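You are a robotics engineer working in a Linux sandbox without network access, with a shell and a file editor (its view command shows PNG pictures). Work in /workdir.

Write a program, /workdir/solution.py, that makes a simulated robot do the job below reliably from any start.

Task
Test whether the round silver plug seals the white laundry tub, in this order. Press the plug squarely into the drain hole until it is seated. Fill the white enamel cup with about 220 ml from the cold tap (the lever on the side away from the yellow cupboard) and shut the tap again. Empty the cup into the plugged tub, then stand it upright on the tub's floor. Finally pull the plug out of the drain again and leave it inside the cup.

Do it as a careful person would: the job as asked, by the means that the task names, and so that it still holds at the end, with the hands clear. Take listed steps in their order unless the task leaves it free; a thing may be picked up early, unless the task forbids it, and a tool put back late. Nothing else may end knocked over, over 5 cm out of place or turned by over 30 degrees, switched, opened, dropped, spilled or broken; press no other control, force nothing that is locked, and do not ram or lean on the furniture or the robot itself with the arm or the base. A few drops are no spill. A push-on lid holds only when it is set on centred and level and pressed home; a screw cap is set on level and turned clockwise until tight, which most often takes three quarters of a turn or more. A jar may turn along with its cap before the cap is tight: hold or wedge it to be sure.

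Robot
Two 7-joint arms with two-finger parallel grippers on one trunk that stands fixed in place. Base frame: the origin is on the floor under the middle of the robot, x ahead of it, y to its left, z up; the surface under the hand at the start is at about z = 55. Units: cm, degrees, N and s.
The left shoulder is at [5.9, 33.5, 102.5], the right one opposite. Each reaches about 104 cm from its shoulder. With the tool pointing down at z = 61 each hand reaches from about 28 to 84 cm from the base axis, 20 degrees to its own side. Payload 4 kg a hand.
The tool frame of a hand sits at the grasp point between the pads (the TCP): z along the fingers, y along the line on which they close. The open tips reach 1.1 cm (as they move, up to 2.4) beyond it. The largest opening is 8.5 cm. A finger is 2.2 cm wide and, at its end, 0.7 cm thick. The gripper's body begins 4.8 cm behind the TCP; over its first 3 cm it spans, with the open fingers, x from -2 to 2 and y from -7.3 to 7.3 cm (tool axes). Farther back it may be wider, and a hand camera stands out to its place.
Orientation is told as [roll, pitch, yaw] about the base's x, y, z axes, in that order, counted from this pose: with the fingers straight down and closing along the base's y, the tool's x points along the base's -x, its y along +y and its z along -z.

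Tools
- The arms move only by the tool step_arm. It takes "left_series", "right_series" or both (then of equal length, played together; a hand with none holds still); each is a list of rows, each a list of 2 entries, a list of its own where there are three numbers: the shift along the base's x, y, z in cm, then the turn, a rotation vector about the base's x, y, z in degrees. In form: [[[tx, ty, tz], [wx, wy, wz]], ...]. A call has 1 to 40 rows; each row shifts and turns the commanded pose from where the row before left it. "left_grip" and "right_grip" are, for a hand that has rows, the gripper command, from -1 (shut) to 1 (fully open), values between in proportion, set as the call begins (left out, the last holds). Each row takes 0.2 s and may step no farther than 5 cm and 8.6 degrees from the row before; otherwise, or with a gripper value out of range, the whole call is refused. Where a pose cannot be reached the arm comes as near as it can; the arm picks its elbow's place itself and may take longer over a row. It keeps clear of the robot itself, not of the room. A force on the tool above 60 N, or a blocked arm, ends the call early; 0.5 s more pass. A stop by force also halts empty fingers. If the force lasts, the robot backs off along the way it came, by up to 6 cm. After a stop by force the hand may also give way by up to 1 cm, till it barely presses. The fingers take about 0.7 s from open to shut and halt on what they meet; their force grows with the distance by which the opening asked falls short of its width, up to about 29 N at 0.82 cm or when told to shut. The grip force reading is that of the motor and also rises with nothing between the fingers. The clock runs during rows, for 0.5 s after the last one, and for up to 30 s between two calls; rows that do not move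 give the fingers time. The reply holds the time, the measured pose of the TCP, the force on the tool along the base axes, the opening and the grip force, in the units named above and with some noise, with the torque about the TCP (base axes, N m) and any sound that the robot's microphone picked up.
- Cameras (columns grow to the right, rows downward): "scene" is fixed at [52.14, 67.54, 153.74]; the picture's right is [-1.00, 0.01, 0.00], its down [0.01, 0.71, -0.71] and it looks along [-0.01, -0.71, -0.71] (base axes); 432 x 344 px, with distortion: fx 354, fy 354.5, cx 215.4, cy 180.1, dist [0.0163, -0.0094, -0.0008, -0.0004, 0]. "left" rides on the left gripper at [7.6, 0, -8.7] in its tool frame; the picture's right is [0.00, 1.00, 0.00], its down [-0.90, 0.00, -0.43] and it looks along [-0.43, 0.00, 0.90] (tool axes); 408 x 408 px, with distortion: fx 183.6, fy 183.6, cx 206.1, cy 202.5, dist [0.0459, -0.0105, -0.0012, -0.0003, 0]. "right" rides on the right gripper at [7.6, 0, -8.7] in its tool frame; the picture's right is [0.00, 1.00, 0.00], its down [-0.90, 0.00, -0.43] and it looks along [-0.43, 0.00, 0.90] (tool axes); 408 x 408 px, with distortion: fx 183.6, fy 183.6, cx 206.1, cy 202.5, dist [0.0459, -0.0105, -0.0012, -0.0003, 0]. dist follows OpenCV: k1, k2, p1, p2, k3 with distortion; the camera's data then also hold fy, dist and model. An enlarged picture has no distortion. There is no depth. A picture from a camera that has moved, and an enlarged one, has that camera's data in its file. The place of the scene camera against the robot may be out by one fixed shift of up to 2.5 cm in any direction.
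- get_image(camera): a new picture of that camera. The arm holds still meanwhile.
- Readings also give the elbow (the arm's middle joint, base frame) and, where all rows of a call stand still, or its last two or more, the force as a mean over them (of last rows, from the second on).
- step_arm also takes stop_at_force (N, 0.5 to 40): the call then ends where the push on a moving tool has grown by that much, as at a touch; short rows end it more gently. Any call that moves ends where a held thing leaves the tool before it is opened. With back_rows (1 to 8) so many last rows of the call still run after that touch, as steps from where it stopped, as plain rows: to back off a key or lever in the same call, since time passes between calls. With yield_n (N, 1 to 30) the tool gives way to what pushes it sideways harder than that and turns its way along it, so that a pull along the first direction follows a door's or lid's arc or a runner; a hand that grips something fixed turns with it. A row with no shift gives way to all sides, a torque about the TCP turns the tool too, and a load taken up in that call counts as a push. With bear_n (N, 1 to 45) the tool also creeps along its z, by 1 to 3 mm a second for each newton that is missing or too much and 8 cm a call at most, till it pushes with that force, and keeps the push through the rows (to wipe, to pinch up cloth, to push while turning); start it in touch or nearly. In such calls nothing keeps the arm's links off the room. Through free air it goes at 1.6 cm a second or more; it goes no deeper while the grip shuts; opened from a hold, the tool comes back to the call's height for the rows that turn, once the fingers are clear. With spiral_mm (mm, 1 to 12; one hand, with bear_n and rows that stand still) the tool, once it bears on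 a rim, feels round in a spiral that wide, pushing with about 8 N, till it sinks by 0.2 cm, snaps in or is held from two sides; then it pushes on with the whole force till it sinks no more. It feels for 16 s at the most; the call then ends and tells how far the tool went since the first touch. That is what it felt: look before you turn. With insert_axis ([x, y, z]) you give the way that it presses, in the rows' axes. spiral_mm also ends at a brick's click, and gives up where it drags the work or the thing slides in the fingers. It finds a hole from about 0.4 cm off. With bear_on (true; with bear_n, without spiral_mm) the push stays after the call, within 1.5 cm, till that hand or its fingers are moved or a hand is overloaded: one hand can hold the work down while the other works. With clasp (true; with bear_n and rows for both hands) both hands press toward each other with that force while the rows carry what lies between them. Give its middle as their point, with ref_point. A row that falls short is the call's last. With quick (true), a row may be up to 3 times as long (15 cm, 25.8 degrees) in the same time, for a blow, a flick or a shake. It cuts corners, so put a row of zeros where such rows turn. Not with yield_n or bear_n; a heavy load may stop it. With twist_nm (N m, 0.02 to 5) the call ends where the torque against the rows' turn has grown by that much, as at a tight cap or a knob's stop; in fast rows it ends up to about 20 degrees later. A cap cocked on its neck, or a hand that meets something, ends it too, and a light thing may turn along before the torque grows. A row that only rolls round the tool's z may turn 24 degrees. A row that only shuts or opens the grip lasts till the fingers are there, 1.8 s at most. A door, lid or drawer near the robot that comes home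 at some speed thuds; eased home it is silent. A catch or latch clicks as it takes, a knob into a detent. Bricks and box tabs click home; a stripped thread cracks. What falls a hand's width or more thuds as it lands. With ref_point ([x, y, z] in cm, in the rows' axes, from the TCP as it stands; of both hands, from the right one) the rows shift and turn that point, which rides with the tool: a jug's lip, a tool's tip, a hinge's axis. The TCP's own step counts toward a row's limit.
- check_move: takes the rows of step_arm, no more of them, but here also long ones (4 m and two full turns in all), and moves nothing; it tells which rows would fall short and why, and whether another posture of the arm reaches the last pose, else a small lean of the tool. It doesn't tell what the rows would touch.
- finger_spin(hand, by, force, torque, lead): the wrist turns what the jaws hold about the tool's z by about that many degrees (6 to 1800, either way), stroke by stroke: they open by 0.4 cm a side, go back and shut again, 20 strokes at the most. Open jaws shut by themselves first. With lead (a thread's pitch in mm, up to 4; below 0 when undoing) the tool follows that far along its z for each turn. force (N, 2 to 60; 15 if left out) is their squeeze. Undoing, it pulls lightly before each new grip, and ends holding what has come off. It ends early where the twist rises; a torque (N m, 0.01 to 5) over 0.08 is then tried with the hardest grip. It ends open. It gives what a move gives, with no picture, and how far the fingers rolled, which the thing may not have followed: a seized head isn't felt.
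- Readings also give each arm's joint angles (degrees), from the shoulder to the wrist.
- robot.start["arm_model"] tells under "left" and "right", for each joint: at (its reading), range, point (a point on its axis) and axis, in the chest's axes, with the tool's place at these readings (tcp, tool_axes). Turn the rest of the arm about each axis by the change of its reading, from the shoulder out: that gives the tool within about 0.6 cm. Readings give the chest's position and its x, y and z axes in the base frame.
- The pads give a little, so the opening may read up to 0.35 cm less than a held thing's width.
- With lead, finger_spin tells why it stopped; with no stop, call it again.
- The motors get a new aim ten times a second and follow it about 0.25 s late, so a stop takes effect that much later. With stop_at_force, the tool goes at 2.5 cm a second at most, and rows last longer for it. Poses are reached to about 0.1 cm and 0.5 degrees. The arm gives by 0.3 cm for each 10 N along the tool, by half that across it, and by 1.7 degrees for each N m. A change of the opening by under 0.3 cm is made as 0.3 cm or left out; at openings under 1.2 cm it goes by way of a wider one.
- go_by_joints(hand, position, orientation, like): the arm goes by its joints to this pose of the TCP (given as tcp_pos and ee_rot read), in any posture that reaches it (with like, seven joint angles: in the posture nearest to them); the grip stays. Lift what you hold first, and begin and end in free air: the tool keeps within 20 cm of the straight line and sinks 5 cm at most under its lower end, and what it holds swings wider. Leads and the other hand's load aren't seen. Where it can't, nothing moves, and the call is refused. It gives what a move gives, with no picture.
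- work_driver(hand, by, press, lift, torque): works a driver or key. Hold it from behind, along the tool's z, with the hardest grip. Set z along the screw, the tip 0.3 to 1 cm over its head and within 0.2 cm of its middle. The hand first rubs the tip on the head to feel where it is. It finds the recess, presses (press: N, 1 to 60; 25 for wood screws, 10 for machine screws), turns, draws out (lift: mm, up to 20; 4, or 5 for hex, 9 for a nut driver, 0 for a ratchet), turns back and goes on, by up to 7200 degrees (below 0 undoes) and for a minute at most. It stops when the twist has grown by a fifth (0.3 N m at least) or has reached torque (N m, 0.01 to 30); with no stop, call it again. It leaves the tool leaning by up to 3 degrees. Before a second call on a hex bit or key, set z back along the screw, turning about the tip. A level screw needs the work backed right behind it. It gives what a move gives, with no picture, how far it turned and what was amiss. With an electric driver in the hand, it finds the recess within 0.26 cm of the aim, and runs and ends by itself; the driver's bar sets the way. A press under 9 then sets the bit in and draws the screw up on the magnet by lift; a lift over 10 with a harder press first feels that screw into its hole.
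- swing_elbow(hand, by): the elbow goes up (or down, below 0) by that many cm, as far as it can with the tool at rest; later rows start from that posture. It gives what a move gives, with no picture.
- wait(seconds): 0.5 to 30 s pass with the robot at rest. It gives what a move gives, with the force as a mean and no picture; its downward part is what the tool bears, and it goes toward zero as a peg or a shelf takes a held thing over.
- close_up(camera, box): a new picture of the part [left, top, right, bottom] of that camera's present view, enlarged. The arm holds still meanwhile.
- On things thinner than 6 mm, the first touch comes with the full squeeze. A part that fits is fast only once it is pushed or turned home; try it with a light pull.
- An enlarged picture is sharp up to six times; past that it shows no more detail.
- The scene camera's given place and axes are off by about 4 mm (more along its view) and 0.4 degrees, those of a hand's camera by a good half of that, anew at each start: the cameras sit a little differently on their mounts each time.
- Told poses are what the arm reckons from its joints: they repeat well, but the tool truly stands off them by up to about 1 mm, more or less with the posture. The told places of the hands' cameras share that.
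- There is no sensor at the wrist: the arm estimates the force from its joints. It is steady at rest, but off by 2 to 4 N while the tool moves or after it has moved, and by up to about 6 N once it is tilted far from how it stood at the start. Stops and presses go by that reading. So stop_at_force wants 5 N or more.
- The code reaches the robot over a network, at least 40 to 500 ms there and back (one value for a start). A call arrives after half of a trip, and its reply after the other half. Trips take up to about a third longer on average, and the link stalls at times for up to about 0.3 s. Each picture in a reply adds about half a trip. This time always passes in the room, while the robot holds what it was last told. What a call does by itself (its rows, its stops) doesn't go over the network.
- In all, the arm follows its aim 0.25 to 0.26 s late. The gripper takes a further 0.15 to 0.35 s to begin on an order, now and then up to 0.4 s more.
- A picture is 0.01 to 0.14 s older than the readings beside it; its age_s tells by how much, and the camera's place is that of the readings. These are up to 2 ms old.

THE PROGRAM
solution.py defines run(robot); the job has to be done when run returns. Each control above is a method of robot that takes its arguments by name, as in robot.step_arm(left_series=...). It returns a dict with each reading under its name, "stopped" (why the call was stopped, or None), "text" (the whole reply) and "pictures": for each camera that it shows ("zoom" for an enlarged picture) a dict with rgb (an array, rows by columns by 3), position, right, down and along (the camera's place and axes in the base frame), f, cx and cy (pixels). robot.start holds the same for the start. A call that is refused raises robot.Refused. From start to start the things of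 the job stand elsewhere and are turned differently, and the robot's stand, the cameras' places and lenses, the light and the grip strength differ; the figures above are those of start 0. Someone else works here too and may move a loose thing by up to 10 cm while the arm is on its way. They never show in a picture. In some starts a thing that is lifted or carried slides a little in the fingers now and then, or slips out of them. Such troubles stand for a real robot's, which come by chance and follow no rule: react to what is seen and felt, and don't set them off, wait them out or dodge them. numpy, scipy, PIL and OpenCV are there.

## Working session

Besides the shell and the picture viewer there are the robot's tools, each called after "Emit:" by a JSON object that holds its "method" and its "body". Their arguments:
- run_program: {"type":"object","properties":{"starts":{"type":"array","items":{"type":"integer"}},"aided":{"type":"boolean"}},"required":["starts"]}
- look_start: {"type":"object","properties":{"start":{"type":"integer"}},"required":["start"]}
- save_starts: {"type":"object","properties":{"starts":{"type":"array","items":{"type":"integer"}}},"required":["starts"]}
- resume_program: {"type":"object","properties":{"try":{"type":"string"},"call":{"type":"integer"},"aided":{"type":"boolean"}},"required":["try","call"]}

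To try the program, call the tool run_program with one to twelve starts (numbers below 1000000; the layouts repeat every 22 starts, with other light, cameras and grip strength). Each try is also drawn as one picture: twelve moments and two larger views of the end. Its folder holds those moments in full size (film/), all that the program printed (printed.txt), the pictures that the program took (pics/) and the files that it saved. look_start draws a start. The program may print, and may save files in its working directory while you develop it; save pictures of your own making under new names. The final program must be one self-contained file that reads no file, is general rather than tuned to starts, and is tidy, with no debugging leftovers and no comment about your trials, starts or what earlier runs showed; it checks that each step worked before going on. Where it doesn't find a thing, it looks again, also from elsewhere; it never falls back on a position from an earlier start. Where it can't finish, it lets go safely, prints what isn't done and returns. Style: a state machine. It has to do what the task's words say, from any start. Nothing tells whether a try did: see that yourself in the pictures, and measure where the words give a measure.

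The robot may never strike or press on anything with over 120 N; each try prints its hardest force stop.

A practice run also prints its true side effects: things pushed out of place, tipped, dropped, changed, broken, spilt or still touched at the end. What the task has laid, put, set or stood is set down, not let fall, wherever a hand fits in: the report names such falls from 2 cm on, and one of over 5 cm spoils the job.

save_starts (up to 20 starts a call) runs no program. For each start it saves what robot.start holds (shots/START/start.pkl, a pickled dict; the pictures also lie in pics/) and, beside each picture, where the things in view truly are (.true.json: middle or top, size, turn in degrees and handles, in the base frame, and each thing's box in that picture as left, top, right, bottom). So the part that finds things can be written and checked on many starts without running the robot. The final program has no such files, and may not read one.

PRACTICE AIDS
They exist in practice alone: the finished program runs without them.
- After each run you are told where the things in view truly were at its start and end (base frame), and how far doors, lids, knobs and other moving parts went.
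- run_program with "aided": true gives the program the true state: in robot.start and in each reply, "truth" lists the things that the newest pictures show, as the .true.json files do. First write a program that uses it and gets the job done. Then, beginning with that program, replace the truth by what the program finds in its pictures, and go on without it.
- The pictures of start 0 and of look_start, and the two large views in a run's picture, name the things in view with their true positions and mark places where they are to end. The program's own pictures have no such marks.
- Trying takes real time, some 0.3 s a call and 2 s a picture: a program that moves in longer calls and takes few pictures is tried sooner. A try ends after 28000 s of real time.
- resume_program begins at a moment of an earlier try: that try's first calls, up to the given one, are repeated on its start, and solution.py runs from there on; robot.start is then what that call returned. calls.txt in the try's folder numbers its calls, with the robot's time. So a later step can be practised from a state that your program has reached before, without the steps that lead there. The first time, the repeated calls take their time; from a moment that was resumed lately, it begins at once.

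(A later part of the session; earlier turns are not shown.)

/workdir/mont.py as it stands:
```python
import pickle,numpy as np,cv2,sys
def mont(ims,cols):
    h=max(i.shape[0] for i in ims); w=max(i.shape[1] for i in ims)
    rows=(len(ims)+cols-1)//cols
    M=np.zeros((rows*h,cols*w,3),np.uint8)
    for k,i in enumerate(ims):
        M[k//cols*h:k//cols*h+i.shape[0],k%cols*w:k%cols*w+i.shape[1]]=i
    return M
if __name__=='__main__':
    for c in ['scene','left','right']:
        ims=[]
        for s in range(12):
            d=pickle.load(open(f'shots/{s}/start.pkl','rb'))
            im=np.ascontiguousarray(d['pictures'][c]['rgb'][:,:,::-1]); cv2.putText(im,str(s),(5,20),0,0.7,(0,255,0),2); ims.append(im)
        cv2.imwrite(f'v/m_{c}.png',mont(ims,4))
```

```bash
cd /workdir; for s in 3 21; do echo == $s; grep -n -A14 "STATE fill_cup" runs/021_start$s/log.txt | cut -c1-200 | head -40; done
```

```text
== 3
70:STATE fill_cup t136 #62 ('plug', array([-0.15,  0.2 , 55.  ]), 0) ('cup', array([ 8.91,  0.5 , 55.  ]), 0)
71-   #63 t139 l [ 5.53  2.19 73.43] F [ 0.2  1.1 -1.4] w 4.03   
72-  engage fill_cup left #65 cpu 0.7 key [ 26.1   -7.33  97.61   6.91  84.26 180.  ] q [  63.   66.   24.   64.   89.   50. -132.]
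73-  NOWAY fill_cup
74-SETBACK fill_cup no free way was found #65
75-STATE recover t146 #65 ('plug', array([-0.15,  0.2 , 55.  ]), 0) ('cup', array([ 8.91,  0.5 , 55.  ]), 0)
76:STATE fill_cup t146 #65 ('plug', array([-0.15,  0.2 , 55.  ]), 0) ('cup', array([ 8.91,  0.5 , 55.  ]), 0)
77-  engage fill_cup left #66 cpu 0.7 key [ 26.11  -7.32  97.6    6.47  84.72 180.  ] q [  63.   66.   24.   65.   90.   50. -133.]
78-  NOWAY fill_cup
79-SETBACK fill_cup no free way was found #66
80-STATE recover t152 #66 ('plug', array([-0.15,  0.2 , 55.  ]), 0) ('cup', array([ 8.91,  0.5 , 55.  ]), 0)
81:STATE fill_cup t152 #66 ('plug', array([-0.15,  0.2 , 55.  ]), 0) ('cup', array([ 8.91,  0.5 , 55.  ]), 0)
82-  engage fill_cup left #67 cpu 0.7 key [ 26.1   -7.34  97.61   7.    84.45 180.  ] q [  63.   66.   24.   64.   89.   50. -132.]
83-  NOWAY fill_cup
84-SETBACK fill_cup no free way was found #67
85-STATE recover t158 #67 ('plug', array([-0.15,  0.2 , 55.  ]), 0) ('cup', array([ 8.91,  0.5 , 55.  ]), 0)
86:STATE fill_cup t158 #67 ('plug', array([-0.15,  0.2 , 55.  ]), 0) ('cup', array([ 8.91,  0.5 , 55.  ]), 0)
87-  engage fill_cup left #68 cpu 0.6 key [ 26.13  -7.31  97.61   6.01  83.99 180.  ] q [  63.   65.   24.   65.   90.   49. -133.]
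88-  NOWAY fill_cup
89-SETBACK fill_cup no free way was found #68
90-STATE recover t163 #68 ('plug', array([-0.15,  0.2 , 55.  ]), 0) ('cup', array([ 8.91,  0.5 , 55.  ]), 0)
91:STATE fill_cup t163 #68 ('plug', array([-0.15,  0.2 , 55.  ]), 0) ('cup', array([ 8.91,  0.5 , 55.  ]), 0)
92-  engage fill_cup left #69 cpu 0.7 key [ 26.19  -7.3   97.64   5.69  81.98 180.  ] q [  62.   63.   23.   66.   89.   47. -131.]
93-  NOWAY fill_cup
94-SETBACK fill_cup no free way was found #69
95-STATE recover t169 #69 ('plug', array([-0.15,  0.2 , 55.  ]), 0) ('cup', array([ 8.91,  0.5 , 55.  ]), 0)
96:STATE fill_cup t169 #69 ('plug', array([-0.15,  0.2 , 55.  ]), 0) ('cup', array([ 8.91,  0.5 , 55.  ]), 0)
97-  engage fill_cup left #70 cpu 0.7 key [ 26.08  -7.31  97.67   5.42  81.53 180.  ] q [  62.   63.   23.   66.   89.   47. -130.]
98-  NOWAY fill_cup
99-SETBACK fill_cup no free way was found #70
100-STATE recover t175 #70 ('plug', array([-0.15,  0.2 , 55.  ]), 0) ('cup', array([ 8.91,  0.5 , 55.  ]), 0)
101:STATE fill_cup t175 #70 ('plug', array([-0.15,  0.2 , 55.  ]), 0) ('cup', array([ 8.91,  0.5 , 55.  ]), 0)
102-  engage fill_cup left #71 cpu 0.7 key [ 26.05  -7.35  97.68   7.53  81.24 180.  ] q [  62.   64.   21.   63.   85.   49. -126.]
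103-  NOWAY fill_cup
104-SETBACK fill_cup no free way was found #71
105-STATE recover t182 #71 ('plug', array([-0.15,  0.2 , 55.  ]), 0) ('cup', array([ 8.91,  0.5 , 55.  ]), 0)
106-STATE clear_hands t182 #71 ('plug', array([-0.15,  0.2 , 55.  ]), 0) ('cup', array([ 8.91,  0.5 , 55.  ]), 0)
== 21
82:STATE fill_cup t149 #73 ('plug', array([ 0.03, -0.21, 55.  ]), 0) ('cup', array([ 9.19, -0.31, 55.  ]), 0)
83-   #74 t152 l [ 7.37 -3.62 73.52] F [0.2 0.1 2.8] w 4.08   
84-  engage fill_cup left #76 cpu 0.4 key [26.08 -7.45 97.6  12.64 85.11  0.  ] q [17. 71. 36. 57. 48. 84. 62.]
85-   #77 t159 r [-79.7   34.   112.61] F [ 0.2 -0.9  0.6] w 1.51   
86-  NOWAY fill_cup
87-SETBACK fill_cup no free way was found #77
88-STATE recover t159 #77 ('plug', array([ 0.03, -0.21, 55.  ]), 0) ('cup', array([ 9.19, -0.31, 55.  ]), 0)
89:STATE fill_cup t159 #77 ('plug', array([ 0.03, -0.21, 55.  ]), 0) ('cup', array([ 9.19, -0.31, 55.  ]), 0)
90-  engage fill_cup left #78 cpu 0.4 key [26.19 -7.44 97.58 13.62 85.61  0.  ] q [17. 72. 36. 55. 48. 86. 63.]
91-  NOWAY fill_cup
92-SETBACK fill_cup no free way was found #78
93-STATE recover t164 #78 ('plug', array([ 0.03, -0.21, 55.  ]), 0) ('cup', array([ 9.19, -0.31, 55.  ]), 0)
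94:STATE fill_cup t164 #78 ('plug', array([ 0.03, -0.21, 55.  ]), 0) ('cup', array([ 9.19, -0.31, 55.  ]), 0)
95-  engage fill_cup left #79 cpu 0.4 key [26.04 -7.47 97.6  13.19 85.2   0.  ] q [17. 71. 36. 56. 48. 85. 63.]
96-  NOWAY fill_cup
97-SETBACK fill_cup no free way was found #79
98-STATE recover t169 #79 ('plug', array([ 0.03, -0.21, 55.  ]), 0) ('cup', array([ 9.19, -0.31, 55.  ]), 0)
99:STATE fill_cup t169 #79 ('plug', array([ 0.03, -0.21, 55.  ]), 0) ('cup', array([ 9.19, -0.31, 55.  ]), 0)
100-  engage fill_cup left #80 cpu 0.4 key [26.07 -7.44 97.55 12.22 87.68  0.  ] q [18. 73. 37. 58. 49. 84. 61.]
101-  NOWAY fill_cup
102-SETBACK fill_cup no free way was found #80
103-STATE recover t176 #80 ('plug', array([ 0.03, -0.21, 55.  ]), 0) ('cup', array([ 9.19, -0.31, 55.  ]), 0)
104:STATE fill_cup t176 #80 ('plug', array([ 0.03, -0.21, 55.  ]), 0) ('cup', array([ 9.19, -0.31, 55.  ]), 0)
105-  engage fill_cup left #81 cpu 0.4 key [26.17 -7.45 97.59 13.38 85.11  0.  ] q [17. 72. 36. 56. 48. 85. 63.]
106-  NOWAY fill_cup
107-SETBACK fill_cup no free way was found #81
108-STATE recover t180 #81 ('plug', array([ 0.03, -0.21, 55.  ]), 0) ('cup', array([ 9.19, -0.31, 55.  ]), 0)
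109:STATE fill_cup t180 #81 ('plug', array([ 0.03, -0.21, 55.  ]), 0) ('cup', array([ 9.19, -0.31, 55.  ]), 0)
110-  engage fill_cup left #82 cpu 0.4 key [26.12 -7.43 97.57 11.95 86.41  0.  ] q [18. 72. 37. 58. 49. 84. 62.]
111-  NOWAY fill_cup
112-SETBACK fill_cup no free way was found #82
113-STATE recover t186 #82 ('plug', array([ 0.03, -0.21, 55.  ]), 0) ('cup', array([ 9.19, -0.31, 55.  ]), 0)
114:STATE fill_cup t186 #82 ('plug', array([ 0.03, -0.21, 55.  ]), 0) ('cup', array([ 9.19, -0.31, 55.  ]), 0)
115-  engage fill_cup left #83 cpu 0.3 key [26.07 -7.45 97.59 12.55 85.51  0.  ] q [17. 71. 36. 57. 48. 85. 63.]
116-  NOWAY fill_cup
117-SETBACK fill_cup no free way was found #83
118-STATE recover t193 #83 ('plug', array([ 0.03, -0.21, 55.  ]), 0) ('cup', array([ 9.19, -0.31, 55.  ]), 0)
119-STATE clear_hands t193 #83 ('plug', array([ 0.03, -0.21, 55.  ]), 0) ('cup', array([ 9.19, -0.31, 55.  ]), 0)
```

```bash
cd /workdir && sed -n '/STATE check_plug/,$p' runs/021_start19/log.txt | cut -c1-200 | head -90
```

```text
STATE check_plug t274 #120 ('plug', array([-0.79,  9.33, 55.  ]), 0) ('cup', array([ 9.48,  0.21, 55.  ]), 0)
  engage take_view left #125 cpu 0.4 key [  -1.34    9.75   71.96  -76.08   18.06 -165.5 ] q [ 16.  58. -29.  93.  62.  27. -39.]
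  spot plug #126 [-0.89 -0.33 55.  ] q 0.28 OK err [-0.1  -9.66  0.  ] tilt 0 
  spot open #126 [ 0.12 -0.25 55.  ] q 0.75 OK err [-0.13 -0.03  0.  ] tilt 0 
   #131 t298 r [-53.41   7.34 112.6 ] F [ 0.8 -0.5 -0.4] w 1.48   
  engage take_view right #135 cpu 0.5 key [ -2.42  -1.91  75.91  70.04  17.09 -24.04] q [ 16.  62.   4.  60. -23.  63. -43.]
  spot plug #136 [ 0.89 -0.24 55.  ] q 0.29 OK err [ 1.68 -9.57  0.  ] tilt 0 
  spot open #136 [ 0.54 -0.09 55.  ] q 0.72 OK err [0.28 0.12 0.  ] tilt 0 
SETBACK check_plug the plug has not stayed in the drain #136
STATE recover t309 #136 ('plug', array([-0.79,  9.33, 55.  ]), 0) ('cup', array([ 9.48,  0.21, 55.  ]), 0)
STATE place_plug t309 #136 ('plug', array([-0.79,  9.33, 55.  ]), 0) ('cup', array([ 9.48,  0.21, 55.  ]), 0)
  engage take_view right #137 cpu 0.4 key [ -7.49  -4.03  93.85  58.33   8.59 -87.45] q [12. 43. -3. 64. -7. 74. -2.]
  SEEK plug #138 [-0.5   9.69 55.  ] q 0.42 OK err [0.29 0.35 0.  ] tilt 0 
  spot plug #139 [-0.6   9.58 55.  ] q 0.55 OK err [0.19 0.25 0.  ] tilt 0 
   #140 t319 r [-7.52 -3.99 93.85] F [ 0.6 -1.1  0.8] w 3.8   
  engage move_plug right #141 cpu 3.4 key [ -0.78   9.55  58.79   9.96   6.47 180.  ] q [ 26.  59. -10.  81.  10.  35.  17.]
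  spot plug #142 [-0.55  9.55 55.  ] q 0.59 OK err [0.23 0.22 0.  ] tilt 0 
   #143 t327 r [-0.77  9.57 58.72] F [-0.1 -0.1  0.7] w 3.8 {'stop_at_force': 10}  
   #144 t329 r [-0.78  9.57 58.74] F [-0.1 -0.7  0.8] w 2.09   
   #145 t330 r [-0.75  9.55 59.59] F [ 1.4 -1.1 -1.4] w 2.09   
   #146 t331 r [-0.71  9.45 61.71] F [-0.7 -0.4 -1.1] w 2.09   
   #147 t332 r [-0.79  9.58 61.53] F [-0.3 -0.3 -0.1] w 2.09   
   #148 t334 r [-0.21 -0.07 63.76] F [ 1.4 -0.4 -0.3] w 2.09   
   #149 t335 r [-0.19 -0.   63.87] F [ 1.5 -0.6 -0.2] w 2.09   
  held plug #150 [-0.09  0.08 59.75] slid [-0.11  0.15 -0.38] err [ 0.16  0.09 -0.35] true tilt 0
   #151 t336 r [-0.04 -0.19 63.7 ] F [ 1.1 -0.1 -1. ] w 2.09   
   #152 t341 r [-0.02 -0.15 58.74] F [ 1.2 -0.5  2.5] w 2.09 {'stop_at_force': 6} stopped in row 19 (right hand): the force on the tool changed by as much as was asked; the 
   #153 t342 r [ 0.05 -0.18 58.71] F [-5.9  1.9 20.3] w 2.09   
   #154 t344 r [-0.04 -0.16 58.73] F [ 1.5 -0.6  2.1] w 2.09   
   #155 t346 r [-0.05 -0.17 58.72] F [ 1.5 -0.5  1.9] w 3.8   
   #156 t347 r [-0.06 -0.16 59.21] F [ 0.2 -1.2  0.9] w 3.8   
   #157 t350 r [-1.33 -0.1  70.06] F [ 1.2 -1.3  0.6] w 3.8   
  spot plug #158 [ 0.2  -0.03 55.  ] q 0.65 OK err [0.3  0.12 0.  ] tilt 0 
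  spot open #158 [-0.44  1.09 55.  ] q 0.20 no err [-0.7   1.31  0.  ] tilt 0 
STATE place_plug t350 #158 ('plug', array([-0.1 , -0.14, 55.  ]), 0) ('cup', array([ 9.48,  0.21, 55.  ]), 0)
STATE press_plug t350 #158 ('plug', array([-0.1 , -0.14, 55.  ]), 0) ('cup', array([ 9.48,  0.21, 55.  ]), 0)
   #159 t352 r [-1.3  -0.11 70.04] F [ 1.1 -1.2  1.1] w 0.0   
  engage press_plug right #160 cpu 0.8 key [  0.2   -0.03  60.09   0.9    0.   180.  ] q [22. 67. -7. 58.  8. 55. 17.]
  spot plug #161 [ 0.14 -0.01 55.  ] q 0.61 OK err [0.24 0.13 0.  ] tilt 0 
  spot open #161 [ 0.6   0.19 55.  ] q 0.23 no err [0.35 0.41 0.  ] tilt 0 
  spot drain #161 [ 0.46  0.   55.  ] q 0.50 OK err [0.2  0.22 0.  ] tilt 0 
   #162 t358 r [ 0.08 -0.14 61.29] F [ 1.  -0.7  1.3] w 0.0 {'stop_at_force': 10}  
   #163 t360 r [ 0.12 -0.12 60.09] F [ 0.5 -0.2  1. ] w 0.0 {'stop_at_force': 6} stopped in row 7 (right hand): the force on the tool changed by as much as was asked; the  
   #164 t363 r [ 0.18 -0.14 60.09] F [-4.2  2.  34.6] w 0.0 {'bear_n': 35, 'yield_n': 5}  
   #165 t365 r [-0.79  0.17 60.61] F [ 1.8 -0.1  0. ] w 0.0   
   #166 t366 r [ 0.21 -0.03 70.09] F [ 0.8 -0.8  0.5] w 0.0   
  spot plug #167 [-0.37  0.15 55.  ] q 0.51 OK err [0.23 0.08 0.  ] tilt 0 
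  spot open #167 [-0.25 -0.46 55.  ] q 0.22 no err [-0.5  -0.25  0.  ] tilt 0 
  spot drain #167 [ 0.46  0.   55.  ] q 0.49 OK err [0.2  0.22 0.  ] tilt 0 
SETBACK press_plug the plug is not seated #167
STATE recover t366 #167 ('plug', array([-0.6 ,  0.07, 55.  ]), 0) ('cup', array([ 9.48,  0.21, 55.  ]), 0)
STATE place_plug t366 #167 ('plug', array([-0.6 ,  0.07, 55.  ]), 0) ('cup', array([ 9.48,  0.21, 55.  ]), 0)
STATE press_plug t366 #167 ('plug', array([-0.6 ,  0.07, 55.  ]), 0) ('cup', array([ 9.48,  0.21, 55.  ]), 0)
  engage press_plug right #168 cpu 0.8 key [ -0.37   0.15  60.09 179.92   0.     0.  ] q [21. 66. -7. 61.  8. 54. 16.]
  spot plug #169 [-0.45  0.2  55.  ] q 0.51 OK err [0.14 0.13 0.  ] tilt 0 
  spot open #169 [-0.2 -0.4 55. ] q 0.21 no err [-0.45 -0.18  0.  ] tilt 0 
  spot drain #169 [ 0.42 -0.02 55.  ] q 0.52 OK err [0.17 0.2  0.  ] tilt 0 
   #170 t374 r [-0.39  0.1  70.11] F [ 1.3 -0.5  1.3] w 3.8   
  engage move_plug right #171 cpu 3.0 key [ -0.67   0.08  58.78  28.9    8.84 180.  ] q [ 11.  64. -17.  72.  13.  41.  46.]
  spot plug #172 [-0.45  0.19 55.  ] q 0.56 OK err [0.14 0.12 0.  ] tilt 0 
  spot open #172 [ 0.23 -0.01 55.  ] q 0.23 no err [-0.03  0.21  0.  ] tilt 0 
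  spot drain #172 [ 0.35 -0.1  55.  ] q 0.46 OK err [0.09 0.12 0.  ] tilt 0 
   #173 t382 r [-0.69  0.02 58.77] F [ 1.1 -0.9  1.7] w 3.8 {'stop_at_force': 10}  
   #174 t384 r [-0.7   0.01 58.78] F [ 1.1 -1.1  2.1] w 2.09   
   #175 t385 r [-0.72  0.06 59.59] F [ 1.  -0.1 -1.1] w 2.09   
   #176 t389 r [-0.67  0.13 69.67] F [ 1.3 -0.3 -0.9] w 2.09   
   #177 t390 r [-0.63  0.01 69.64] F [ 1.1  0.1 -0.6] w 2.09   
   #178 t391 r [-0.2  -0.06 69.71] F [0.1 1.5 0.4] w 2.09   
   #179 t392 r [-0.12 -0.13 63.82] F [-0.4  0.4  1.1] w 2.09   
  held plug #180 [ 0.    0.07 59.66] slid [-0.12  0.04 -0.38] err [ 0.11  0.07 -0.34] true tilt 0
   #181 t394 r [-0.05 -0.29 63.66] F [-0.2 -0.1  0.8] w 2.09   
   #182 t398 r [ 0.03 -0.29 58.78] F [ 1.1 -0.8  1.4] w 2.09 {'stop_at_force': 6} stopped in row 18 (right hand): the force on the tool changed by as much as was asked; the 
   #183 t400 r [ 0.09 -0.32 58.78] F [-5.7  1.6 18.9] w 2.09   
   #184 t401 r [ 0.   -0.29 58.78] F [ 1.7 -1.3  0.6] w 2.09   
   #185 t403 r [ 0.   -0.29 58.78] F [ 1.6 -1.2  0.6] w 3.8   
   #186 t404 r [-0.01 -0.28 59.12] F [ 1.3 -0.9 -0.2] w 3.8   
   #187 t406 r [-1.62 -0.93 70.05] F [-1.  -1.3  1.2] w 3.8   
  spot plug #188 [ 0.29 -0.05 55.  ] q 0.56 OK err [0.18 0.16 0.  ] tilt 0 
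  spot open #188 [-0.44  0.28 55.  ] q 0.21 no err [-0.69  0.5   0.  ] tilt 0 
STATE place_plug t406 #188 ('plug', array([ 0.11, -0.22, 55.  ]), 0) ('cup', array([ 9.48,  0.21, 55.  ]), 0)
STATE press_plug t406 #188 ('plug', array([ 0.11, -0.22, 55.  ]), 0) ('cup', array([ 9.48,  0.21, 55.  ]), 0)
   #189 t409 r [-1.62 -0.93 70.05] F [-1.1 -1.3  1.4] w 0.0   
  engage press_plug right #190 cpu 0.8 key [  0.29  -0.05  60.09   3.3    0.   180.  ] q [ 18.  68. -16.  58.  18.  56.  14.]
  spot plug #191 [ 0.33 -0.1  55.  ] q 0.62 OK err [0.22 0.12 0.  ] tilt 0 
  spot open #191 [ 0.42  0.41 55.  ] q 0.23 no err [0.17 0.62 0.  ] tilt 0 
  spot drain #191 [ 0.47  0.02 55.  ] q 0.51 OK err [0.22 0.24 0.  ] tilt 0 
   #192 t416 r [ 0.27 -0.08 61.23] F [ 0.4 -1.   0.9] w 0.0 {'stop_at_force': 10}  
   #193 t418 r [ 0.35 -0.07 60.1 ] F [ 1.  -0.4  1.7] w 0.0 {'stop_at_force': 6} stopped in row 7 (right hand): the force on the tool changed by as much as was asked; the  
   #194 t421 r [ 0.35 -0.06 60.09] F [-4.6  1.9 35.6] w 0.0 {'bear_n': 35, 'yield_n': 5}  
   #195 t422 r [-0.57  0.29 60.64] F [1.9 0.5 0.2] w 0.0   
```

```bash
cd /workdir && for s in 11 12; do echo == $s; grep -B9 -A4 "SETBACK" runs/021_start$s/log.txt | cut -c1-190; done; for s in 1 6; do echo == $s; grep -B7 -A3 "SETBACK" runs/021_start$s/log.txt | cut -c1-190; done
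```

```text
== 11
STATE place_plug t97 #39 ('plug', array([ 0.1, -0.1, 55. ]), 0) ('cup', array([-19.  ,  -1.37,  55.  ]), 0)
STATE press_plug t97 #39 ('plug', array([ 0.1, -0.1, 55. ]), 0) ('cup', array([-19.  ,  -1.37,  55.  ]), 0)
   #44 t110 r [-54.01   7.17 112.65] F [-1.  -0.6 -0.9] w 0.0   
  engage press_plug right #48 cpu 0.8 key [ -0.07   0.01  60.09 -91.07   0.     0.  ] q [ 24.  67.  -2.  57.   2.  56. 108.]
  spot plug #49 [ 0.16 -0.36 55.  ] q 0.71 OK err [ 0.06 -0.26  0.  ] tilt 0 
  spot open #49 [-0.45 -0.08 55.  ] q 0.26 no err [-0.13 -0.13  0.  ] tilt 0 
  spot drain #49 [-0.22 -0.24 55.  ] q 0.82 OK err [ 0.1  -0.28  0.  ] tilt 0 
   #50 t124 r [ 0.07 -0.39 61.24] F [-0.9 -0.4  0.6] w 0.0 {'stop_at_force': 10}  
   #51 t126 r [ 0.08 -0.38 58.96] F [-1.  -0.4  0.7] w 0.0 {'stop_at_force': 6}  
SETBACK press_plug the knob of the plug was not felt at its height #51
STATE recover t126 #51 ('plug', array([ 5.  , -2.54, 55.  ]), 0) ('cup', array([-19.  ,  -1.37,  55.  ]), 0)
   #52 t131 r [ 0.09 -0.35 68.07] F [-1.4  0.6 -1.4] w 0.0 {'stop_at_force': 15}  
STATE place_plug t131 #52 ('plug', array([ 5.  , -2.54, 55.  ]), 0) ('cup', array([-19.  ,  -1.37,  55.  ]), 0)
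   #53 t133 r [ 0.09 -0.37 68.03] F [-1.6  0.6 -1.5] w 1.48   
== 12
STATE place_plug t88 #39 ('plug', array([-0.38,  0.03, 55.  ]), 0) ('cup', array([-19.53,  -0.02,  55.  ]), 0)
STATE press_plug t88 #39 ('plug', array([-0.38,  0.03, 55.  ]), 0) ('cup', array([-19.53,  -0.02,  55.  ]), 0)
   #45 t102 r [-53.57   6.8  112.59] F [ 0.9 -0.9  0.1] w 0.0   
  engage press_plug right #49 cpu 0.8 key [ -0.2   -0.24  60.09 -91.07   0.     0.  ] q [ 23.  67.  -4.  59.   4.  54. 107.]
  spot plug #50 [-0.19  0.26 55.  ] q 0.39 OK err [0.19 0.23 0.  ] tilt 0 
  spot open #50 [ 0.67  0.1  55.  ] q 0.27 no err [0.55 0.42 0.  ] tilt 0 
  spot drain #50 [ 0.16  0.02 55.  ] q 0.70 OK err [0.04 0.34 0.  ] tilt 0 
   #51 t113 r [-0.2   0.33 61.26] F [1.  1.1 0.4] w 0.0 {'stop_at_force': 10}  
   #52 t115 r [-0.14  0.27 59.06] F [-0.3 -0.4  0.2] w 0.0 {'stop_at_force': 6}  
SETBACK press_plug the knob of the plug was not felt at its height #52
STATE recover t115 #52 ('plug', array([ 5.14, -1.35, 55.  ]), 0) ('cup', array([-19.53,  -0.02,  55.  ]), 0)
   #53 t120 r [-0.21  0.26 68.01] F [ 0.3  0.8 -0.3] w 0.0 {'stop_at_force': 15}  
STATE place_plug t120 #53 ('plug', array([ 5.14, -1.35, 55.  ]), 0) ('cup', array([-19.53,  -0.02,  55.  ]), 0)
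   #54 t122 r [-0.21  0.26 68.03] F [0.2 0.9 0.4] w 1.48   
== 1
  spot plug #15 [24.41 20.09 86.  ] q 0.41 OK err [ 0.12 -0.08  0.  ] tilt 0 
   #20 t46 l [ -2.11  61.07 112.42] F [-0.5 -0.4 -1. ] w 3.85   
  engage move_plug left #23 cpu 5.3 key [ 24.16  20.52  89.72 -59.01  18.35 180.  ] q [-18.  34. -40.  78.  24.  57.  -6.]
  spot plug #24 [24.5  20.37 86.  ] q 0.65 OK err [0.21 0.2  0.  ] tilt 0 
   #25 t57 l [24.27 20.83 89.77] F [-1.  -1.7  0. ] w 3.85 {'stop_at_force': 10}  
   #26 t59 l [24.25 20.88 89.86] F [-0.1 -0.7  0.6] w 0.0   
   #27 t60 l [24.25 20.88 89.86] F [-0.  -0.6  0.5] w 3.87   
SETBACK place_plug the fingers missed the plug #27
STATE recover t60 #27 ('plug', array([27.05, 10.94, 86.  ]), 0) ('cup', array([  4.23, -13.9 ,  55.  ]), 0)
   #28 t65 l [24.27 20.81 98.88] F [-0.6 -2.2 -0.5] w 3.87 {'stop_at_force': 15}  
STATE place_plug t65 #28 ('plug', array([27.05, 10.94, 86.  ]), 0) ('cup', array([  4.23, -13.9 ,  55.  ]), 0)
== 6
  spot plug #15 [27.19  8.55 86.  ] q 0.44 OK err [ 0.07 -0.28  0.  ] tilt 0 
   #19 t46 l [  0.34  61.45 112.45] F [-1.2  0.1 -0.3] w 3.79   
  engage move_plug left #22 cpu 4.4 key [ 26.86   9.04  89.69 -56.26  21.57 180.  ] q [ -6.  45. -38.  61.  33.  62. -18.]
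  spot plug #23 [27.26  8.79 86.  ] q 0.40 OK err [ 0.13 -0.05  0.  ] tilt 0 
   #24 t58 l [26.9   9.37 89.69] F [-0.1  1.2  1.3] w 3.79 {'stop_at_force': 10}  
   #25 t60 l [26.92  9.41 89.73] F [-0.2  0.8  0.7] w 0.0   
   #26 t62 l [26.91  9.4  89.73] F [-0.3  0.6  0.6] w 3.79   
SETBACK place_plug the fingers missed the plug #26
STATE recover t62 #26 ('plug', array([27.02, 15.13, 86.  ]), 0) ('cup', array([-16.13,   3.76,  55.  ]), 0)
   #27 t67 l [25.21 11.72 97.01] F [-0.2  0.9  0.1] w 3.79 {'stop_at_force': 15}  
STATE place_plug t67 #27 ('plug', array([27.02, 15.13, 86.  ]), 0) ('cup', array([-16.13,   3.76,  55.  ]), 0)
--
   #33 t81 l [ 19.92  23.72 102.18] F [-0.7  0.1  0.2] w 3.79   
  engage move_plug left #34 cpu 4.7 key [ 26.69  15.81  89.65 -57.47  25.15 180.  ] q [-20.  36. -45.  82.  35.  49. -19.]
  spot plug #35 [27.13 15.1  86.  ] q 0.56 OK err [ 0.11 -0.03  0.  ] tilt 0 
   #36 t90 l [26.68 15.6  89.6 ] F [0.3 1.5 0.4] w 3.79 {'stop_at_force': 10}  
   #37 t92 l [26.7  15.63 89.64] F [-0.6  1.4  0.9] w 2.04   
   #38 t94 l [26.78 15.71 90.36] F [-0.1  1.5  0.2] w 2.04   
   #39 t96 l [24.48 19.1  91.97] F [-0.2  0.9  1.1] w 0.0  stopped in row 8 (left hand): the held thing left the tool; the commanded pose is now the  
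SETBACK place_plug the left hand did not get through: stopped in row 8 (left hand): the held thing left the tool; the commanded pose is now the measured one #39
STATE recover t96 #39 ('plug', array([25.52, 17.73, 86.  ]), 0) ('cup', array([-16.13,   3.76,  55.  ]), 0)
   #40 t98 l [24.48 19.1  91.98] F [-0.1  0.7  0.7] w 3.79   
   #41 t102 l [ 24.44  19.15 100.96] F [0.3 0.7 1.2] w 3.79 {'stop_at_force': 15}  
```

```bash
cd /workdir && grep -v "^   #" runs/021_start20/log.txt | cut -c1-170 | head -70;  grep -B12 -A6 "SETBACK place_cup" runs/021_start20/log.txt | cut -c1-190; echo; grep -h "engage fill_cup\|NOWAY fill" runs/020_start21/log.txt runs/019_start21/log.txt runs/018_start3/log.txt runs/020_start20/log.txt runs/021_start20/log.txt| cut -c1-150
```

```text
STATE find_tub t0 #0 ('plug', array([84.9,  2.3, 86. ]), 0) ('cup', array([ 53.73, -17.09,  55.  ]), 0)
  tub [56.61 -5.1   0.  ] 1.25
  frame err [-0.31  0.1 ] 0.00
STATE survey t0 #0 ('plug', array([28.29,  7.4 , 86.  ]), 0) ('cup', array([ -2.89, -11.99,  55.  ]), 0)
  engage take_view left #6 cpu 0.7 key [ -2.78   0.94  94.23 -22.63   2.33 -33.51] q [ 36.  44.  -4.  60.   3.  74. 129.]
  tub [-0.34  0.06  0.37] 1.44
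  spot drain #9 [-0.52 -0.06 55.  ] q 0.78 OK err [-0.21 -0.16  0.  ] tilt 0 
  frame err [0.21 0.16] 0.37
STATE place_plug t16 #9 ('plug', array([28.86,  7.28, 86.  ]), 0) ('cup', array([ -2.44, -11.91,  55.  ]), 0)
  engage take_view left #11 cpu 0.4 key [   5.48   12.53   91.63 -125.25   20.06  169.31] q [ 15.  53.  -1.  51. -18.  84. 102.]
  SEEK cup #12 [ -2.59 -12.26  55.  ] q 0.54 OK err [-0.15 -0.34  0.  ] tilt 0 
  spot cup #13 [ -2.59 -12.16  55.  ] q 0.89 OK err [-0.15 -0.24  0.  ] tilt 0 
  handle 146 margin 0.79 err -0
  engage take_view left #14 cpu 0.4 key [  20.47   25.82  100.9   -51.79   31.92 -134.48] q [ -2.  44.  -2.  56. -26.  62. 106.]
  SEEK plug #15 [29.17  6.82 86.  ] q 0.24 OK err [ 0.31 -0.46  0.  ] tilt 0 
  spot plug #16 [29.06  6.88 86.  ] q 0.39 OK err [ 0.21 -0.4   0.  ] tilt 0 
  NOWAY move_plug
SETBACK place_plug no free way was found #16
STATE recover t23 #16 ('plug', array([28.86,  7.28, 86.  ]), 0) ('cup', array([ -2.44, -11.91,  55.  ]), 0)
STATE place_plug t23 #16 ('plug', array([28.86,  7.28, 86.  ]), 0) ('cup', array([ -2.44, -11.91,  55.  ]), 0)
  NOWAY move_plug
SETBACK place_plug no free way was found #16
STATE recover t23 #16 ('plug', array([28.86,  7.28, 86.  ]), 0) ('cup', array([ -2.44, -11.91,  55.  ]), 0)
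STATE place_plug t23 #16 ('plug', array([28.86,  7.28, 86.  ]), 0) ('cup', array([ -2.44, -11.91,  55.  ]), 0)
  NOWAY move_plug
SETBACK place_plug no free way was found #16
STATE recover t23 #16 ('plug', array([28.86,  7.28, 86.  ]), 0) ('cup', array([ -2.44, -11.91,  55.  ]), 0)
STATE place_plug t23 #16 ('plug', array([28.86,  7.28, 86.  ]), 0) ('cup', array([ -2.44, -11.91,  55.  ]), 0)
  NOWAY move_plug
SETBACK place_plug no free way was found #16
STATE recover t23 #16 ('plug', array([28.86,  7.28, 86.  ]), 0) ('cup', array([ -2.44, -11.91,  55.  ]), 0)
STATE place_plug t23 #16 ('plug', array([28.86,  7.28, 86.  ]), 0) ('cup', array([ -2.44, -11.91,  55.  ]), 0)
  NOWAY move_plug
SETBACK place_plug no free way was found #16
STATE recover t23 #16 ('plug', array([28.86,  7.28, 86.  ]), 0) ('cup', array([ -2.44, -11.91,  55.  ]), 0)
STATE place_plug t23 #16 ('plug', array([28.86,  7.28, 86.  ]), 0) ('cup', array([ -2.44, -11.91,  55.  ]), 0)
  NOWAY move_plug
SETBACK place_plug no free way was found #16
STATE recover t23 #16 ('plug', array([28.86,  7.28, 86.  ]), 0) ('cup', array([ -2.44, -11.91,  55.  ]), 0)
STATE place_plug t23 #16 ('plug', array([28.86,  7.28, 86.  ]), 0) ('cup', array([ -2.44, -11.91,  55.  ]), 0)
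  engage move_plug left #18 cpu 1.7 key [ 28.58   8.29  88.49 -71.1   68.82 180.  ] q [-10.  67. -10.  52. -68.  64. 113.]
  spot plug #19 [29.14  6.81 86.  ] q 0.32 OK err [ 0.28 -0.47  0.  ] tilt 0 
  held plug #27 [25.85 15.53 90.41] slid [ 0.13 -0.04 -0.42] err [ 0.24 -0.17  0.31] true tilt 0
  spot plug #33 [25.65 15.32 86.  ] q 0.40 OK err [ 0.34 -0.38  0.  ] tilt 0 
STATE place_plug t65 #33 ('plug', array([25.31, 15.7 , 86.  ]), 0) ('cup', array([ -2.44, -11.91,  55.  ]), 0)
  engage move_plug left #36 cpu 4.0 key [ 25.06  15.64  89.65 -28.36  24.66 180.  ] q [  0.  50. -35.  51.  26.  61.   1.]
  spot plug #37 [25.57 15.63 86.  ] q 0.74 OK err [ 0.26 -0.07  0.  ] tilt 0 
  held plug #45 [-0.21  0.76 59.95] slid [-0.03  0.14 -0.05] err [ 0.08  0.19 -0.05] true tilt 0
  spot plug #51 [ 0.17  0.64 55.  ] q 0.78 OK err [0.16 0.17 0.  ] tilt 0 
  spot open #51 [ 0.36  0.31 55.  ] q 0.25 no err [0.15 0.15 0.  ] tilt 0 
STATE place_plug t108 #51 ('plug', array([ 0.01,  0.46, 55.  ]), 0) ('cup', array([ -2.44, -11.91,  55.  ]), 0)
STATE press_plug t108 #51 ('plug', array([ 0.01,  0.46, 55.  ]), 0) ('cup', array([ -2.44, -11.91,  55.  ]), 0)
  engage press_plug left #53 cpu 0.7 key [  0.17   0.64  60.09  70.42   0.   180.  ] q [  40.   64.    7.   64.   -8.   52. -103.]
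  spot plug #54 [-0.09  0.67 55.  ] q 0.69 OK err [-0.1   0.21  0.  ] tilt 0 
  spot open #54 [ 0.57  0.67 55.  ] q 0.23 no err [0.36 0.51 0.  ] tilt 0 
  spot drain #54 [ 0.12  0.31 55.  ] q 0.83 OK err [-0.09  0.15  0.  ] tilt 0 
  spot plug #60 [-0.06  0.7  55.  ] q 0.67 OK err [-0.07  0.24  0.  ] tilt 0 
  spot open #60 [ 0.13  0.31 55.  ] q 0.28 no err [-0.08  0.15  0.  ] tilt 0 
  spot drain #60 [ 0.15  0.45 55.  ] q 0.81 OK err [-0.06  0.28  0.  ] tilt 0 
STATE place_cup t125 #60 ('plug', array([ 0.01,  0.46, 55.  ]), 0) ('cup', array([ -2.44, -11.91,  55.  ]), 0)
  engage move_cup left #62 cpu 3.0 key [ -3.46 -15.86  67.17  -8.14  19.07 180.  ] q [ 57.  65.   3.  62.  16.  42. -59.]
  spot cup #63 [ -2.38 -11.84  55.  ] q 0.79 OK err [0.06 0.08 0.  ] tilt 0 
SETBACK place_cup the cup did not touch down where it should #70
STATE recover t148 #70 ('plug', array([ 0.01,  0.46, 55.  ]), 0) ('cup', array([ 7.81, -0.29, 59.6 ]), 28)
STATE place_cup t159 #74 ('plug', array([ 0.01,  0.46, 55.  ]), 0) ('cup', array([ -0.83, -17.41,  55.  ]), 0)
  engage take_view left #76 cpu 0.3 key [ -12.91   -5.5    92.98   36.21   15.22 -121.96] q [ 58.  42.   2.  69.  14.  71. -40.]
  SEEK cup #77 [ -0.67 -17.4   55.  ] q 0.68 OK err [0.16 0.01 0.  ] tilt 0 
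  spot cup #78 [ -0.72 -17.41  55.  ] q 0.97 OK err [0.11 0.   0.  ] tilt 0 
  handle 170 margin 0.79 err -0
  engage move_cup left #81 cpu 3.3 key [  2.29 -15.07  67.17 -57.15  18.82 180.  ] q [42. 66. -3. 60. -3. 37. 16.]
  spot drain #60 [ 0.15  0.45 55.  ] q 0.81 OK err [-0.06  0.28  0.  ] tilt 0 
STATE place_cup t125 #60 ('plug', array([ 0.01,  0.46, 55.  ]), 0) ('cup', array([ -2.44, -11.91,  55.  ]), 0)
   #61 t130 l [ 0.14  0.59 70.08] F [0.  0.4 0.7] w 3.0   
  engage move_cup left #62 cpu 3.0 key [ -3.46 -15.86  67.17  -8.14  19.07 180.  ] q [ 57.  65.   3.  62.  16.  42. -59.]
  spot cup #63 [ -2.38 -11.84  55.  ] q 0.79 OK err [0.06 0.08 0.  ] tilt 0 
   #64 t138 l [ -3.3  -15.58  62.65] F [1.4 1.1 1.8] w 3.0 {'stop_at_force': 10}  
   #65 t140 l [ -3.18 -15.54  63.03] F [1.3 2.  6.4] w 0.73   
   #66 t141 l [ -3.38 -15.54  66.71] F [ 0.4  0.6 -0.3] w 0.65   
   #67 t143 l [  1.5  -10.52  67.12] F [ 0.4  2.1 -1.4] w 0.65   
   #68 t146 l [ 5.69 -1.22 67.13] F [1.6 0.5 3. ] w 0.49   
   #69 t147 l [ 5.54 -1.32 67.14] F [2.2 2.  4.4] w 0.49   
   #70 t148 l [ 5.5  -1.34 67.15] F [2.2 1.  3.1] w 0.49 {'stop_at_force': 6} stopped in row 3 (left hand): the force on the tool changed by as much as was asked; the c 
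SETBACK place_cup the cup did not touch down where it should #70
STATE recover t148 #70 ('plug', array([ 0.01,  0.46, 55.  ]), 0) ('cup', array([ 7.81, -0.29, 59.6 ]), 28)
   #71 t152 l [ -3.23 -15.58  67.12] F [1.  1.5 0.5] w 0.49   
   #72 t154 l [ -3.2  -15.61  67.12] F [0.9 1.1 0.8] w 0.49 {'stop_at_force': 6} stopped in row 3 (left hand): the force on the tool changed by as much as was asked; the c 
   #73 t155 l [ -3.19 -15.52  67.01] F [ 0.7 -0.   0.6] w 3.0   
   #74 t159 l [ -3.21 -15.59  76.1 ] F [-1.5 -0.6  1.5] w 3.0 {'stop_at_force': 15}  
STATE place_cup t159 #74 ('plug', array([ 0.01,  0.46, 55.  ]), 0) ('cup', array([ -0.83, -17.41,  55.  ]), 0)

  engage fill_cup left #87 cpu 0.9 key [ 26.16  -7.42  97.58  11.87  85.65 180.  ] q [  19.   71.   40.   59.   46.   82. -117.]
  NOWAY fill_cup
  engage fill_cup left #89 cpu 0.5 key [ 26.12  -7.43  97.62  12.06  83.79 180.  ] q [  19.   70.   39.   59.   46.   81. -116.]
  NOWAY fill_cup
  engage fill_cup left #90 cpu 0.4 key [ 26.06  -7.45  97.65  12.22  82.66 180.  ] q [  18.   70.   39.   58.   45.   82. -115.]
  NOWAY fill_cup
  engage fill_cup left #91 cpu 0.5 key [ 26.14  -7.43  97.69  12.5   80.11 180.  ] q [  18.   68.   38.   58.   44.   81. -114.]
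  engage fill_cup right #95 cpu 0.3 key [-16.46   6.92  87.52 -16.54  44.2  144.81] q [ 41.  45.  -7.  91. -76.  15. 135.]
  engage fill_cup right #102 cpu 0.9 key [ 26.12  -7.46  97.67  13.37  81.25 180.  ] q [ 15.  44.  -2. 115.  -3. -60.   3.]
  engage fill_cup left #107 cpu 0.2 key [   1.21    8.71   71.78  -25.44   38.25 -125.62] q [ 40.  55.  11. 115.   4. -27.  38.]grep: runs/019_start21/log.txt: No such file or directory
grep: runs/018_start3/log.txt: No such file or directory
```

```bash
cd /workdir && ls runs/021_start20 | grep -v pkl; ls runs/021_start20/pics | wc -l; ls runs/021_start20/pics | grep -E "^06[3-9]|^07[0-3]" | grep png | tr '\n' ' '; cat vk.py; du -sh runs; df -h . | tail -1
```

```text
calls.txt
film
film.png
log.txt
pics
printed.txt
solution.py
84
066_zoom.png 069_zoom.png import sys,pickle,cv2,numpy as np
from mont import mont
cols=int(sys.argv[1]); size=int(sys.argv[2]); ims=[]
for f in sys.argv[3:]:
    d=pickle.load(open(f,'rb')); im=np.ascontiguousarray(d['data']['rgb'][:,:,::-1])
    k=size/max(im.shape[:2]); im=cv2.resize(im,None,fx=k,fy=k,interpolation=cv2.INTER_CUBIC if k>1 else cv2.INTER_AREA)
    cv2.putText(im,'/'.join(f.split('/')[-2:])[-32:-4],(3,14),0,0.45,(0,255,0),1); ims.append(im)
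cv2.imwrite('/workdir/v/o.png',mont(ims,cols))
1.2G	runs
/dev/vda        252G  2.7G   79G   4% /
```

```bash
cd /workdir && sed -n 60,82p runs/021_start20/calls.txt | cut -c1-200; ls runs/021_start20/film; grep -h -A5 "engage move_cup\|engage empty_cup" runs/021_*/log.txt | grep -v "spot" | cut -c1-110 | awk '/engage/{printf "\n%s | ", substr($0,index($0,"key"),52)} /#[0-9]+ t/{ if ($0 !~ /engage/) { match($0,/\[[^]]*\]/); p=substr($0,RSTART,RLENGTH); n=split(p,a," "); match($0,/F \[[^]]*\]/); f=substr($0,RSTART,RLENGTH); match($0,/ w [0-9.]+/); printf "%s %s%s | ", a[n], f, substr($0,RSTART,RLENGTH)}}' | cut -c1-220
```

```text
60 125.3 s close_up
61 130.2 s step_arm
62 133.1 s go_by_joints
63 133.2 s close_up
64 137.8 s step_arm
65 139.6 s step_arm
66 141.3 s step_arm
67 143.4 s step_arm
68 146.0 s step_arm
69 146.9 s step_arm
70 148.1 s step_arm
71 152.2 s step_arm
72 153.5 s step_arm
73 155.3 s step_arm
74 159.4 s step_arm
75 161.4 s step_arm
76 163.6 s go_by_joints
77 163.6 s close_up
78 163.9 s close_up
79 169.0 s step_arm
80 171.2 s go_by_joints
81 173.4 s go_by_joints
82 173.5 s close_up
00_0s.png
01_38s.png
02_60s.png
03_84s.png
04_108s.png
05_130s.png
06_164s.png
07_195s.png
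08_245s.png
09_316s.png
10_382s.png
11_471s.png

key [  1.14 -16.31  67.18 -54.06  20.25 180.  ] q [  | 62.63] F [ 0.7 -1.5  0.1] w 2.99 | 62.75] F [ 0.7 -0.9  2.2] w 0.83 | 66.95] F [ 0.6 -1.  -3.2] w 0.75 | 66.93] F [-1.7 -1.8 -0.4] w 0.75 | 
key [10.34 -3.89 67.19 29.42 43.42  0.  ] q [ 15.  7 | 62.66] F [0.2 0.5 3.2] w 2.96 | 62.77] F [ 0.4 -0.4  4.6] w 1.09 | 67.08] F [ 2.1  1.3 -1.6] w 0.96 | 86.28] F [ 0.  -0.8 -3.3] w 0.96 | 
key [-20.67   1.82  67.19 207.95  20.89   0.  ] q [3 | 62.63] F [-0.5  0.1  0.1] w 3.0 | 62.71] F [-0.3 -1.1  1.8] w 0.87 | 67.46] F [-0.2 -1.1 -2.1] w 0.8 | 67.52] F [ 1.6 -1.  -1.2] w 0.8 | 
key [  5.56  -0.79  67.24 -63.61  36.01 180.  ] q [  | 62.83] F [-0.   2.7  1.3] w 2.96 | 62.88] F [-0.3  1.7  1.5] w 0.99 | 67.21] F [-1.1  2.7 -3.4] w 0.87 | 77.45] F [ 0.6  1.6 -2.8] w 0.87 | 
key [-20.33   3.42  67.19 207.95  20.89   0.  ] q [3 | 62.65] F [1.1 0.6 0.5] w 3.0 | ] F [ 1.3 -0.1  1.9] w 0.87 | 67.45] F [ 1.1  1.1 -0.9] w 0.81 | 67.57] F [ 1.   0.7 -1.1] w 0.76 | 
key [  9.66  -4.06  67.19  20.8   43.39 180.  ] q [  | 62.67] F [ 0.6 -1.4  1.4] w 3.0 | 62.77] F [ 1.6 -1.3  2.8] w 1.12 | 67.02] F [ 0.7 -1.3 -3. ] w 1.01 | 87.52] F [-0.1 -1.  -4.3] w 1.01 | 
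key [ -7.52   4.36  67.19 -55.29  20.58 180.  ] q [  | 62.64] F [-0.6 -0.   0.6] w 2.99 | 62.79] F [ 0.  -0.3  5. ] w 0.83 | 66.56] F [-1.1 -0.9 -1.1] w 0.77 | 66.67] F [ 1.8  1.1 -0.6] w 0.77 | 
key [  5.58  -0.89  67.2  -60.06  41.8  180.  ] q [  | 62.65] F [0.8 1.3 1.4] w 2.99 | 62.71] F [ 0.9 -1.3  1.2] w 1.04 | ] F [ 0.2  1.3 -1. ] w 0.95 | 68.88] F [-0.1 -1.1 -4. ] w 0.92 | 
key [-12.72 -14.37  67.16 231.9   17.91 180.  ] q [  | 62.71] F [-0.1  0.2  0.7] w 3.01 | 62.98] F [ 1.5 -1.1  2.4] w 0.79 | 66.35] F [ 0.   0.3 -1.3] w 0.68 | ] F [ 0.2  1.6 -0.7] w 0.68 | 
key [  5.48  -1.4   67.21 -63.3   40.75 180.  ] q [  | 62.73] F [ 0.4 -0.6  0.4] w 3.01 | 62.77] F [-0.  -1.1  0.8] w 1.04 | 67.17] F [-0.9 -1.3 -3.1] w 0.92 | ] F [-0.1 -0.2 -3.6] w 0.92 | 
key [  4.86 -15.47  67.21 -56.44  22.69 180.  ] q [  | 62.75] F [-0.5 -1.6  0. ] w 3.0 | 62.89] F [0.4 0.1 2.4] w 0.85 | 66.18] F [ 0.5  0.6 -2.1] w 0.75 | 66.45] F [ 0.7 -1.  -0.9] w 0.75 | 
key [  9.53  -3.49  67.2   18.14  41.49 180.  ] q [  | 62.78] F [ 1.2 -0.4  2.3] w 3.04 | 62.82] F [ 2.7 -0.7  3.1] w 1.0 | 67.16] F [-0.5 -0.1 -3.3] w 0.88 | 80.45] F [-0.8  1.2 -3.4] w 0.88 | 
key [-16.34   9.78  67.17 202.98  18.92   0.  ] q [  | 62.54] F [-0.3  2.1  1.3] w 2.99 | 62.64] F [-0.6  0.6  4. ] w 0.84 | 67.54] F [-0.3  1.3 -1.4] w 0.77 | 67.53] F [-0.9  1.8 -0.2] w 0.77 | 
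key [  5.43  -1.26  67.2  -57.45  42.28 180.  ] q [  | ] F [-0.5 -0.6  1.5] w 2.97 | 62.77] F [-0.3 -0.8  3. ] w 1.03 | 67.17] F [-0.2 -2.3 -3.2] w 0.92 | 69.86] F [ 1.1 -0.4 -1.8] w 0.92 | 
key [-14.81  -9.16  67.2  255.02  21.84 180.  ] q [  | ] F [ 0.7 -0.6  1.5] w 2.99 | 62.87] F [ 1.6 -2.   4.4] w 0.81 | 66.29] F [-0.8 -0.4 -1.7] w 0.81 | ] F [-0.4 -1.1 -1.5] w 0.81 | 
key [ -3.46 -15.86  67.17  -8.14  19.07 180.  ] q [  | 62.65] F [1.4 1.1 1.8] w 3.0 | 63.03] F [1.3 2.  6.4] w 0.73 | 66.71] F [ 0.4  0.6 -0.3] w 0.65 | 67.12] F [ 0.4  2.1 -1.4] w 0.65 | 
key [  2.29 -15.07  67.17 -57.15  18.82 180.  ] q [4 | 62.71] F [0.9 0.3 0.1] w 3.0 | 62.84] F [0.3 0.1 1.9] w 0.81 | ] F [ 0.4  0.3 -1.7] w 0.76 | 67.12] F [ 0.8 -0.  -0.7] w 0.76 | 
key [ 10.71   3.56  67.22 -33.76  39.75 180.  ] q [  | 62.68] F [0.8 1.3 1.1] w 3.05 | ] F [0.4 0.3 3.3] w 1.05 | 67.07] F [ 0.6  1.4 -3.2] w 0.92 | 81.71] F [ 1.7  0.4 -4.1] w 0.92 | 
key [  2.16  10.65  66.92 -57.66   4.46 180.  ] q [- | 62.39] F [1.  1.1 3.2] w 2.99 | 62.47] F [0.  0.4 3.9] w 0.77 | 65.91] F [ 0.1 -0.4 -0.7] w 0.71 | 66.05] F [1.3 1.1 0.6] w 0.71 | 
key [-5.02  7.29 67.18 97.5  20.04  0.  ] q [  4.  5 | 62.64] F [1.2 0.3 2.1] w 2.99 | ] F [ 0.6 -0.   2.8] w 0.88 | 67.13] F [ 0.8 -0.5 -0.5] w 0.8 | 67.07] F [-0.1  0.7  0.5] w 0.77 | 
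key [  8.76   3.55  67.23  35.38  25.9  180.  ] q [  | 62.75] F [0.5 0.2 0.7] w 3.0 | 62.88] F [ 1.1 -0.2  0.9] w 0.93 | 66.87] F [ 1.1  0.2 -3.2] w 0.81 | 67.16] F [ 1.7  1.4 -2. ] w 0.81 | 
key [-12.73   3.07  67.22  87.02  24.83 180.  ] q [  | ] F [ 0.  -0.8  2.5] w 3.0 | 62.92] F [-0.8 -1.   4.9] w 0.89 | 67.38] F [ 0.5 -1.9 -2.8] w 0.77 | 67.65] F [ 0.1 -0.1 -2.1] w 0.77 | 
key [  7.89  -3.73  67.19  -8.24  43.23 180.  ] q [  | 62.66] F [ 1.8 -1.2  0.9] w 2.95 | 62.77] F [ 2.5 -0.9  1.8] w 1.08 | 67.11] F [ 1.8 -0.1 -5.5] w 0.96 | 76.06] F [ 0.6 -2.2 -4.4] w 0.96 | 
```

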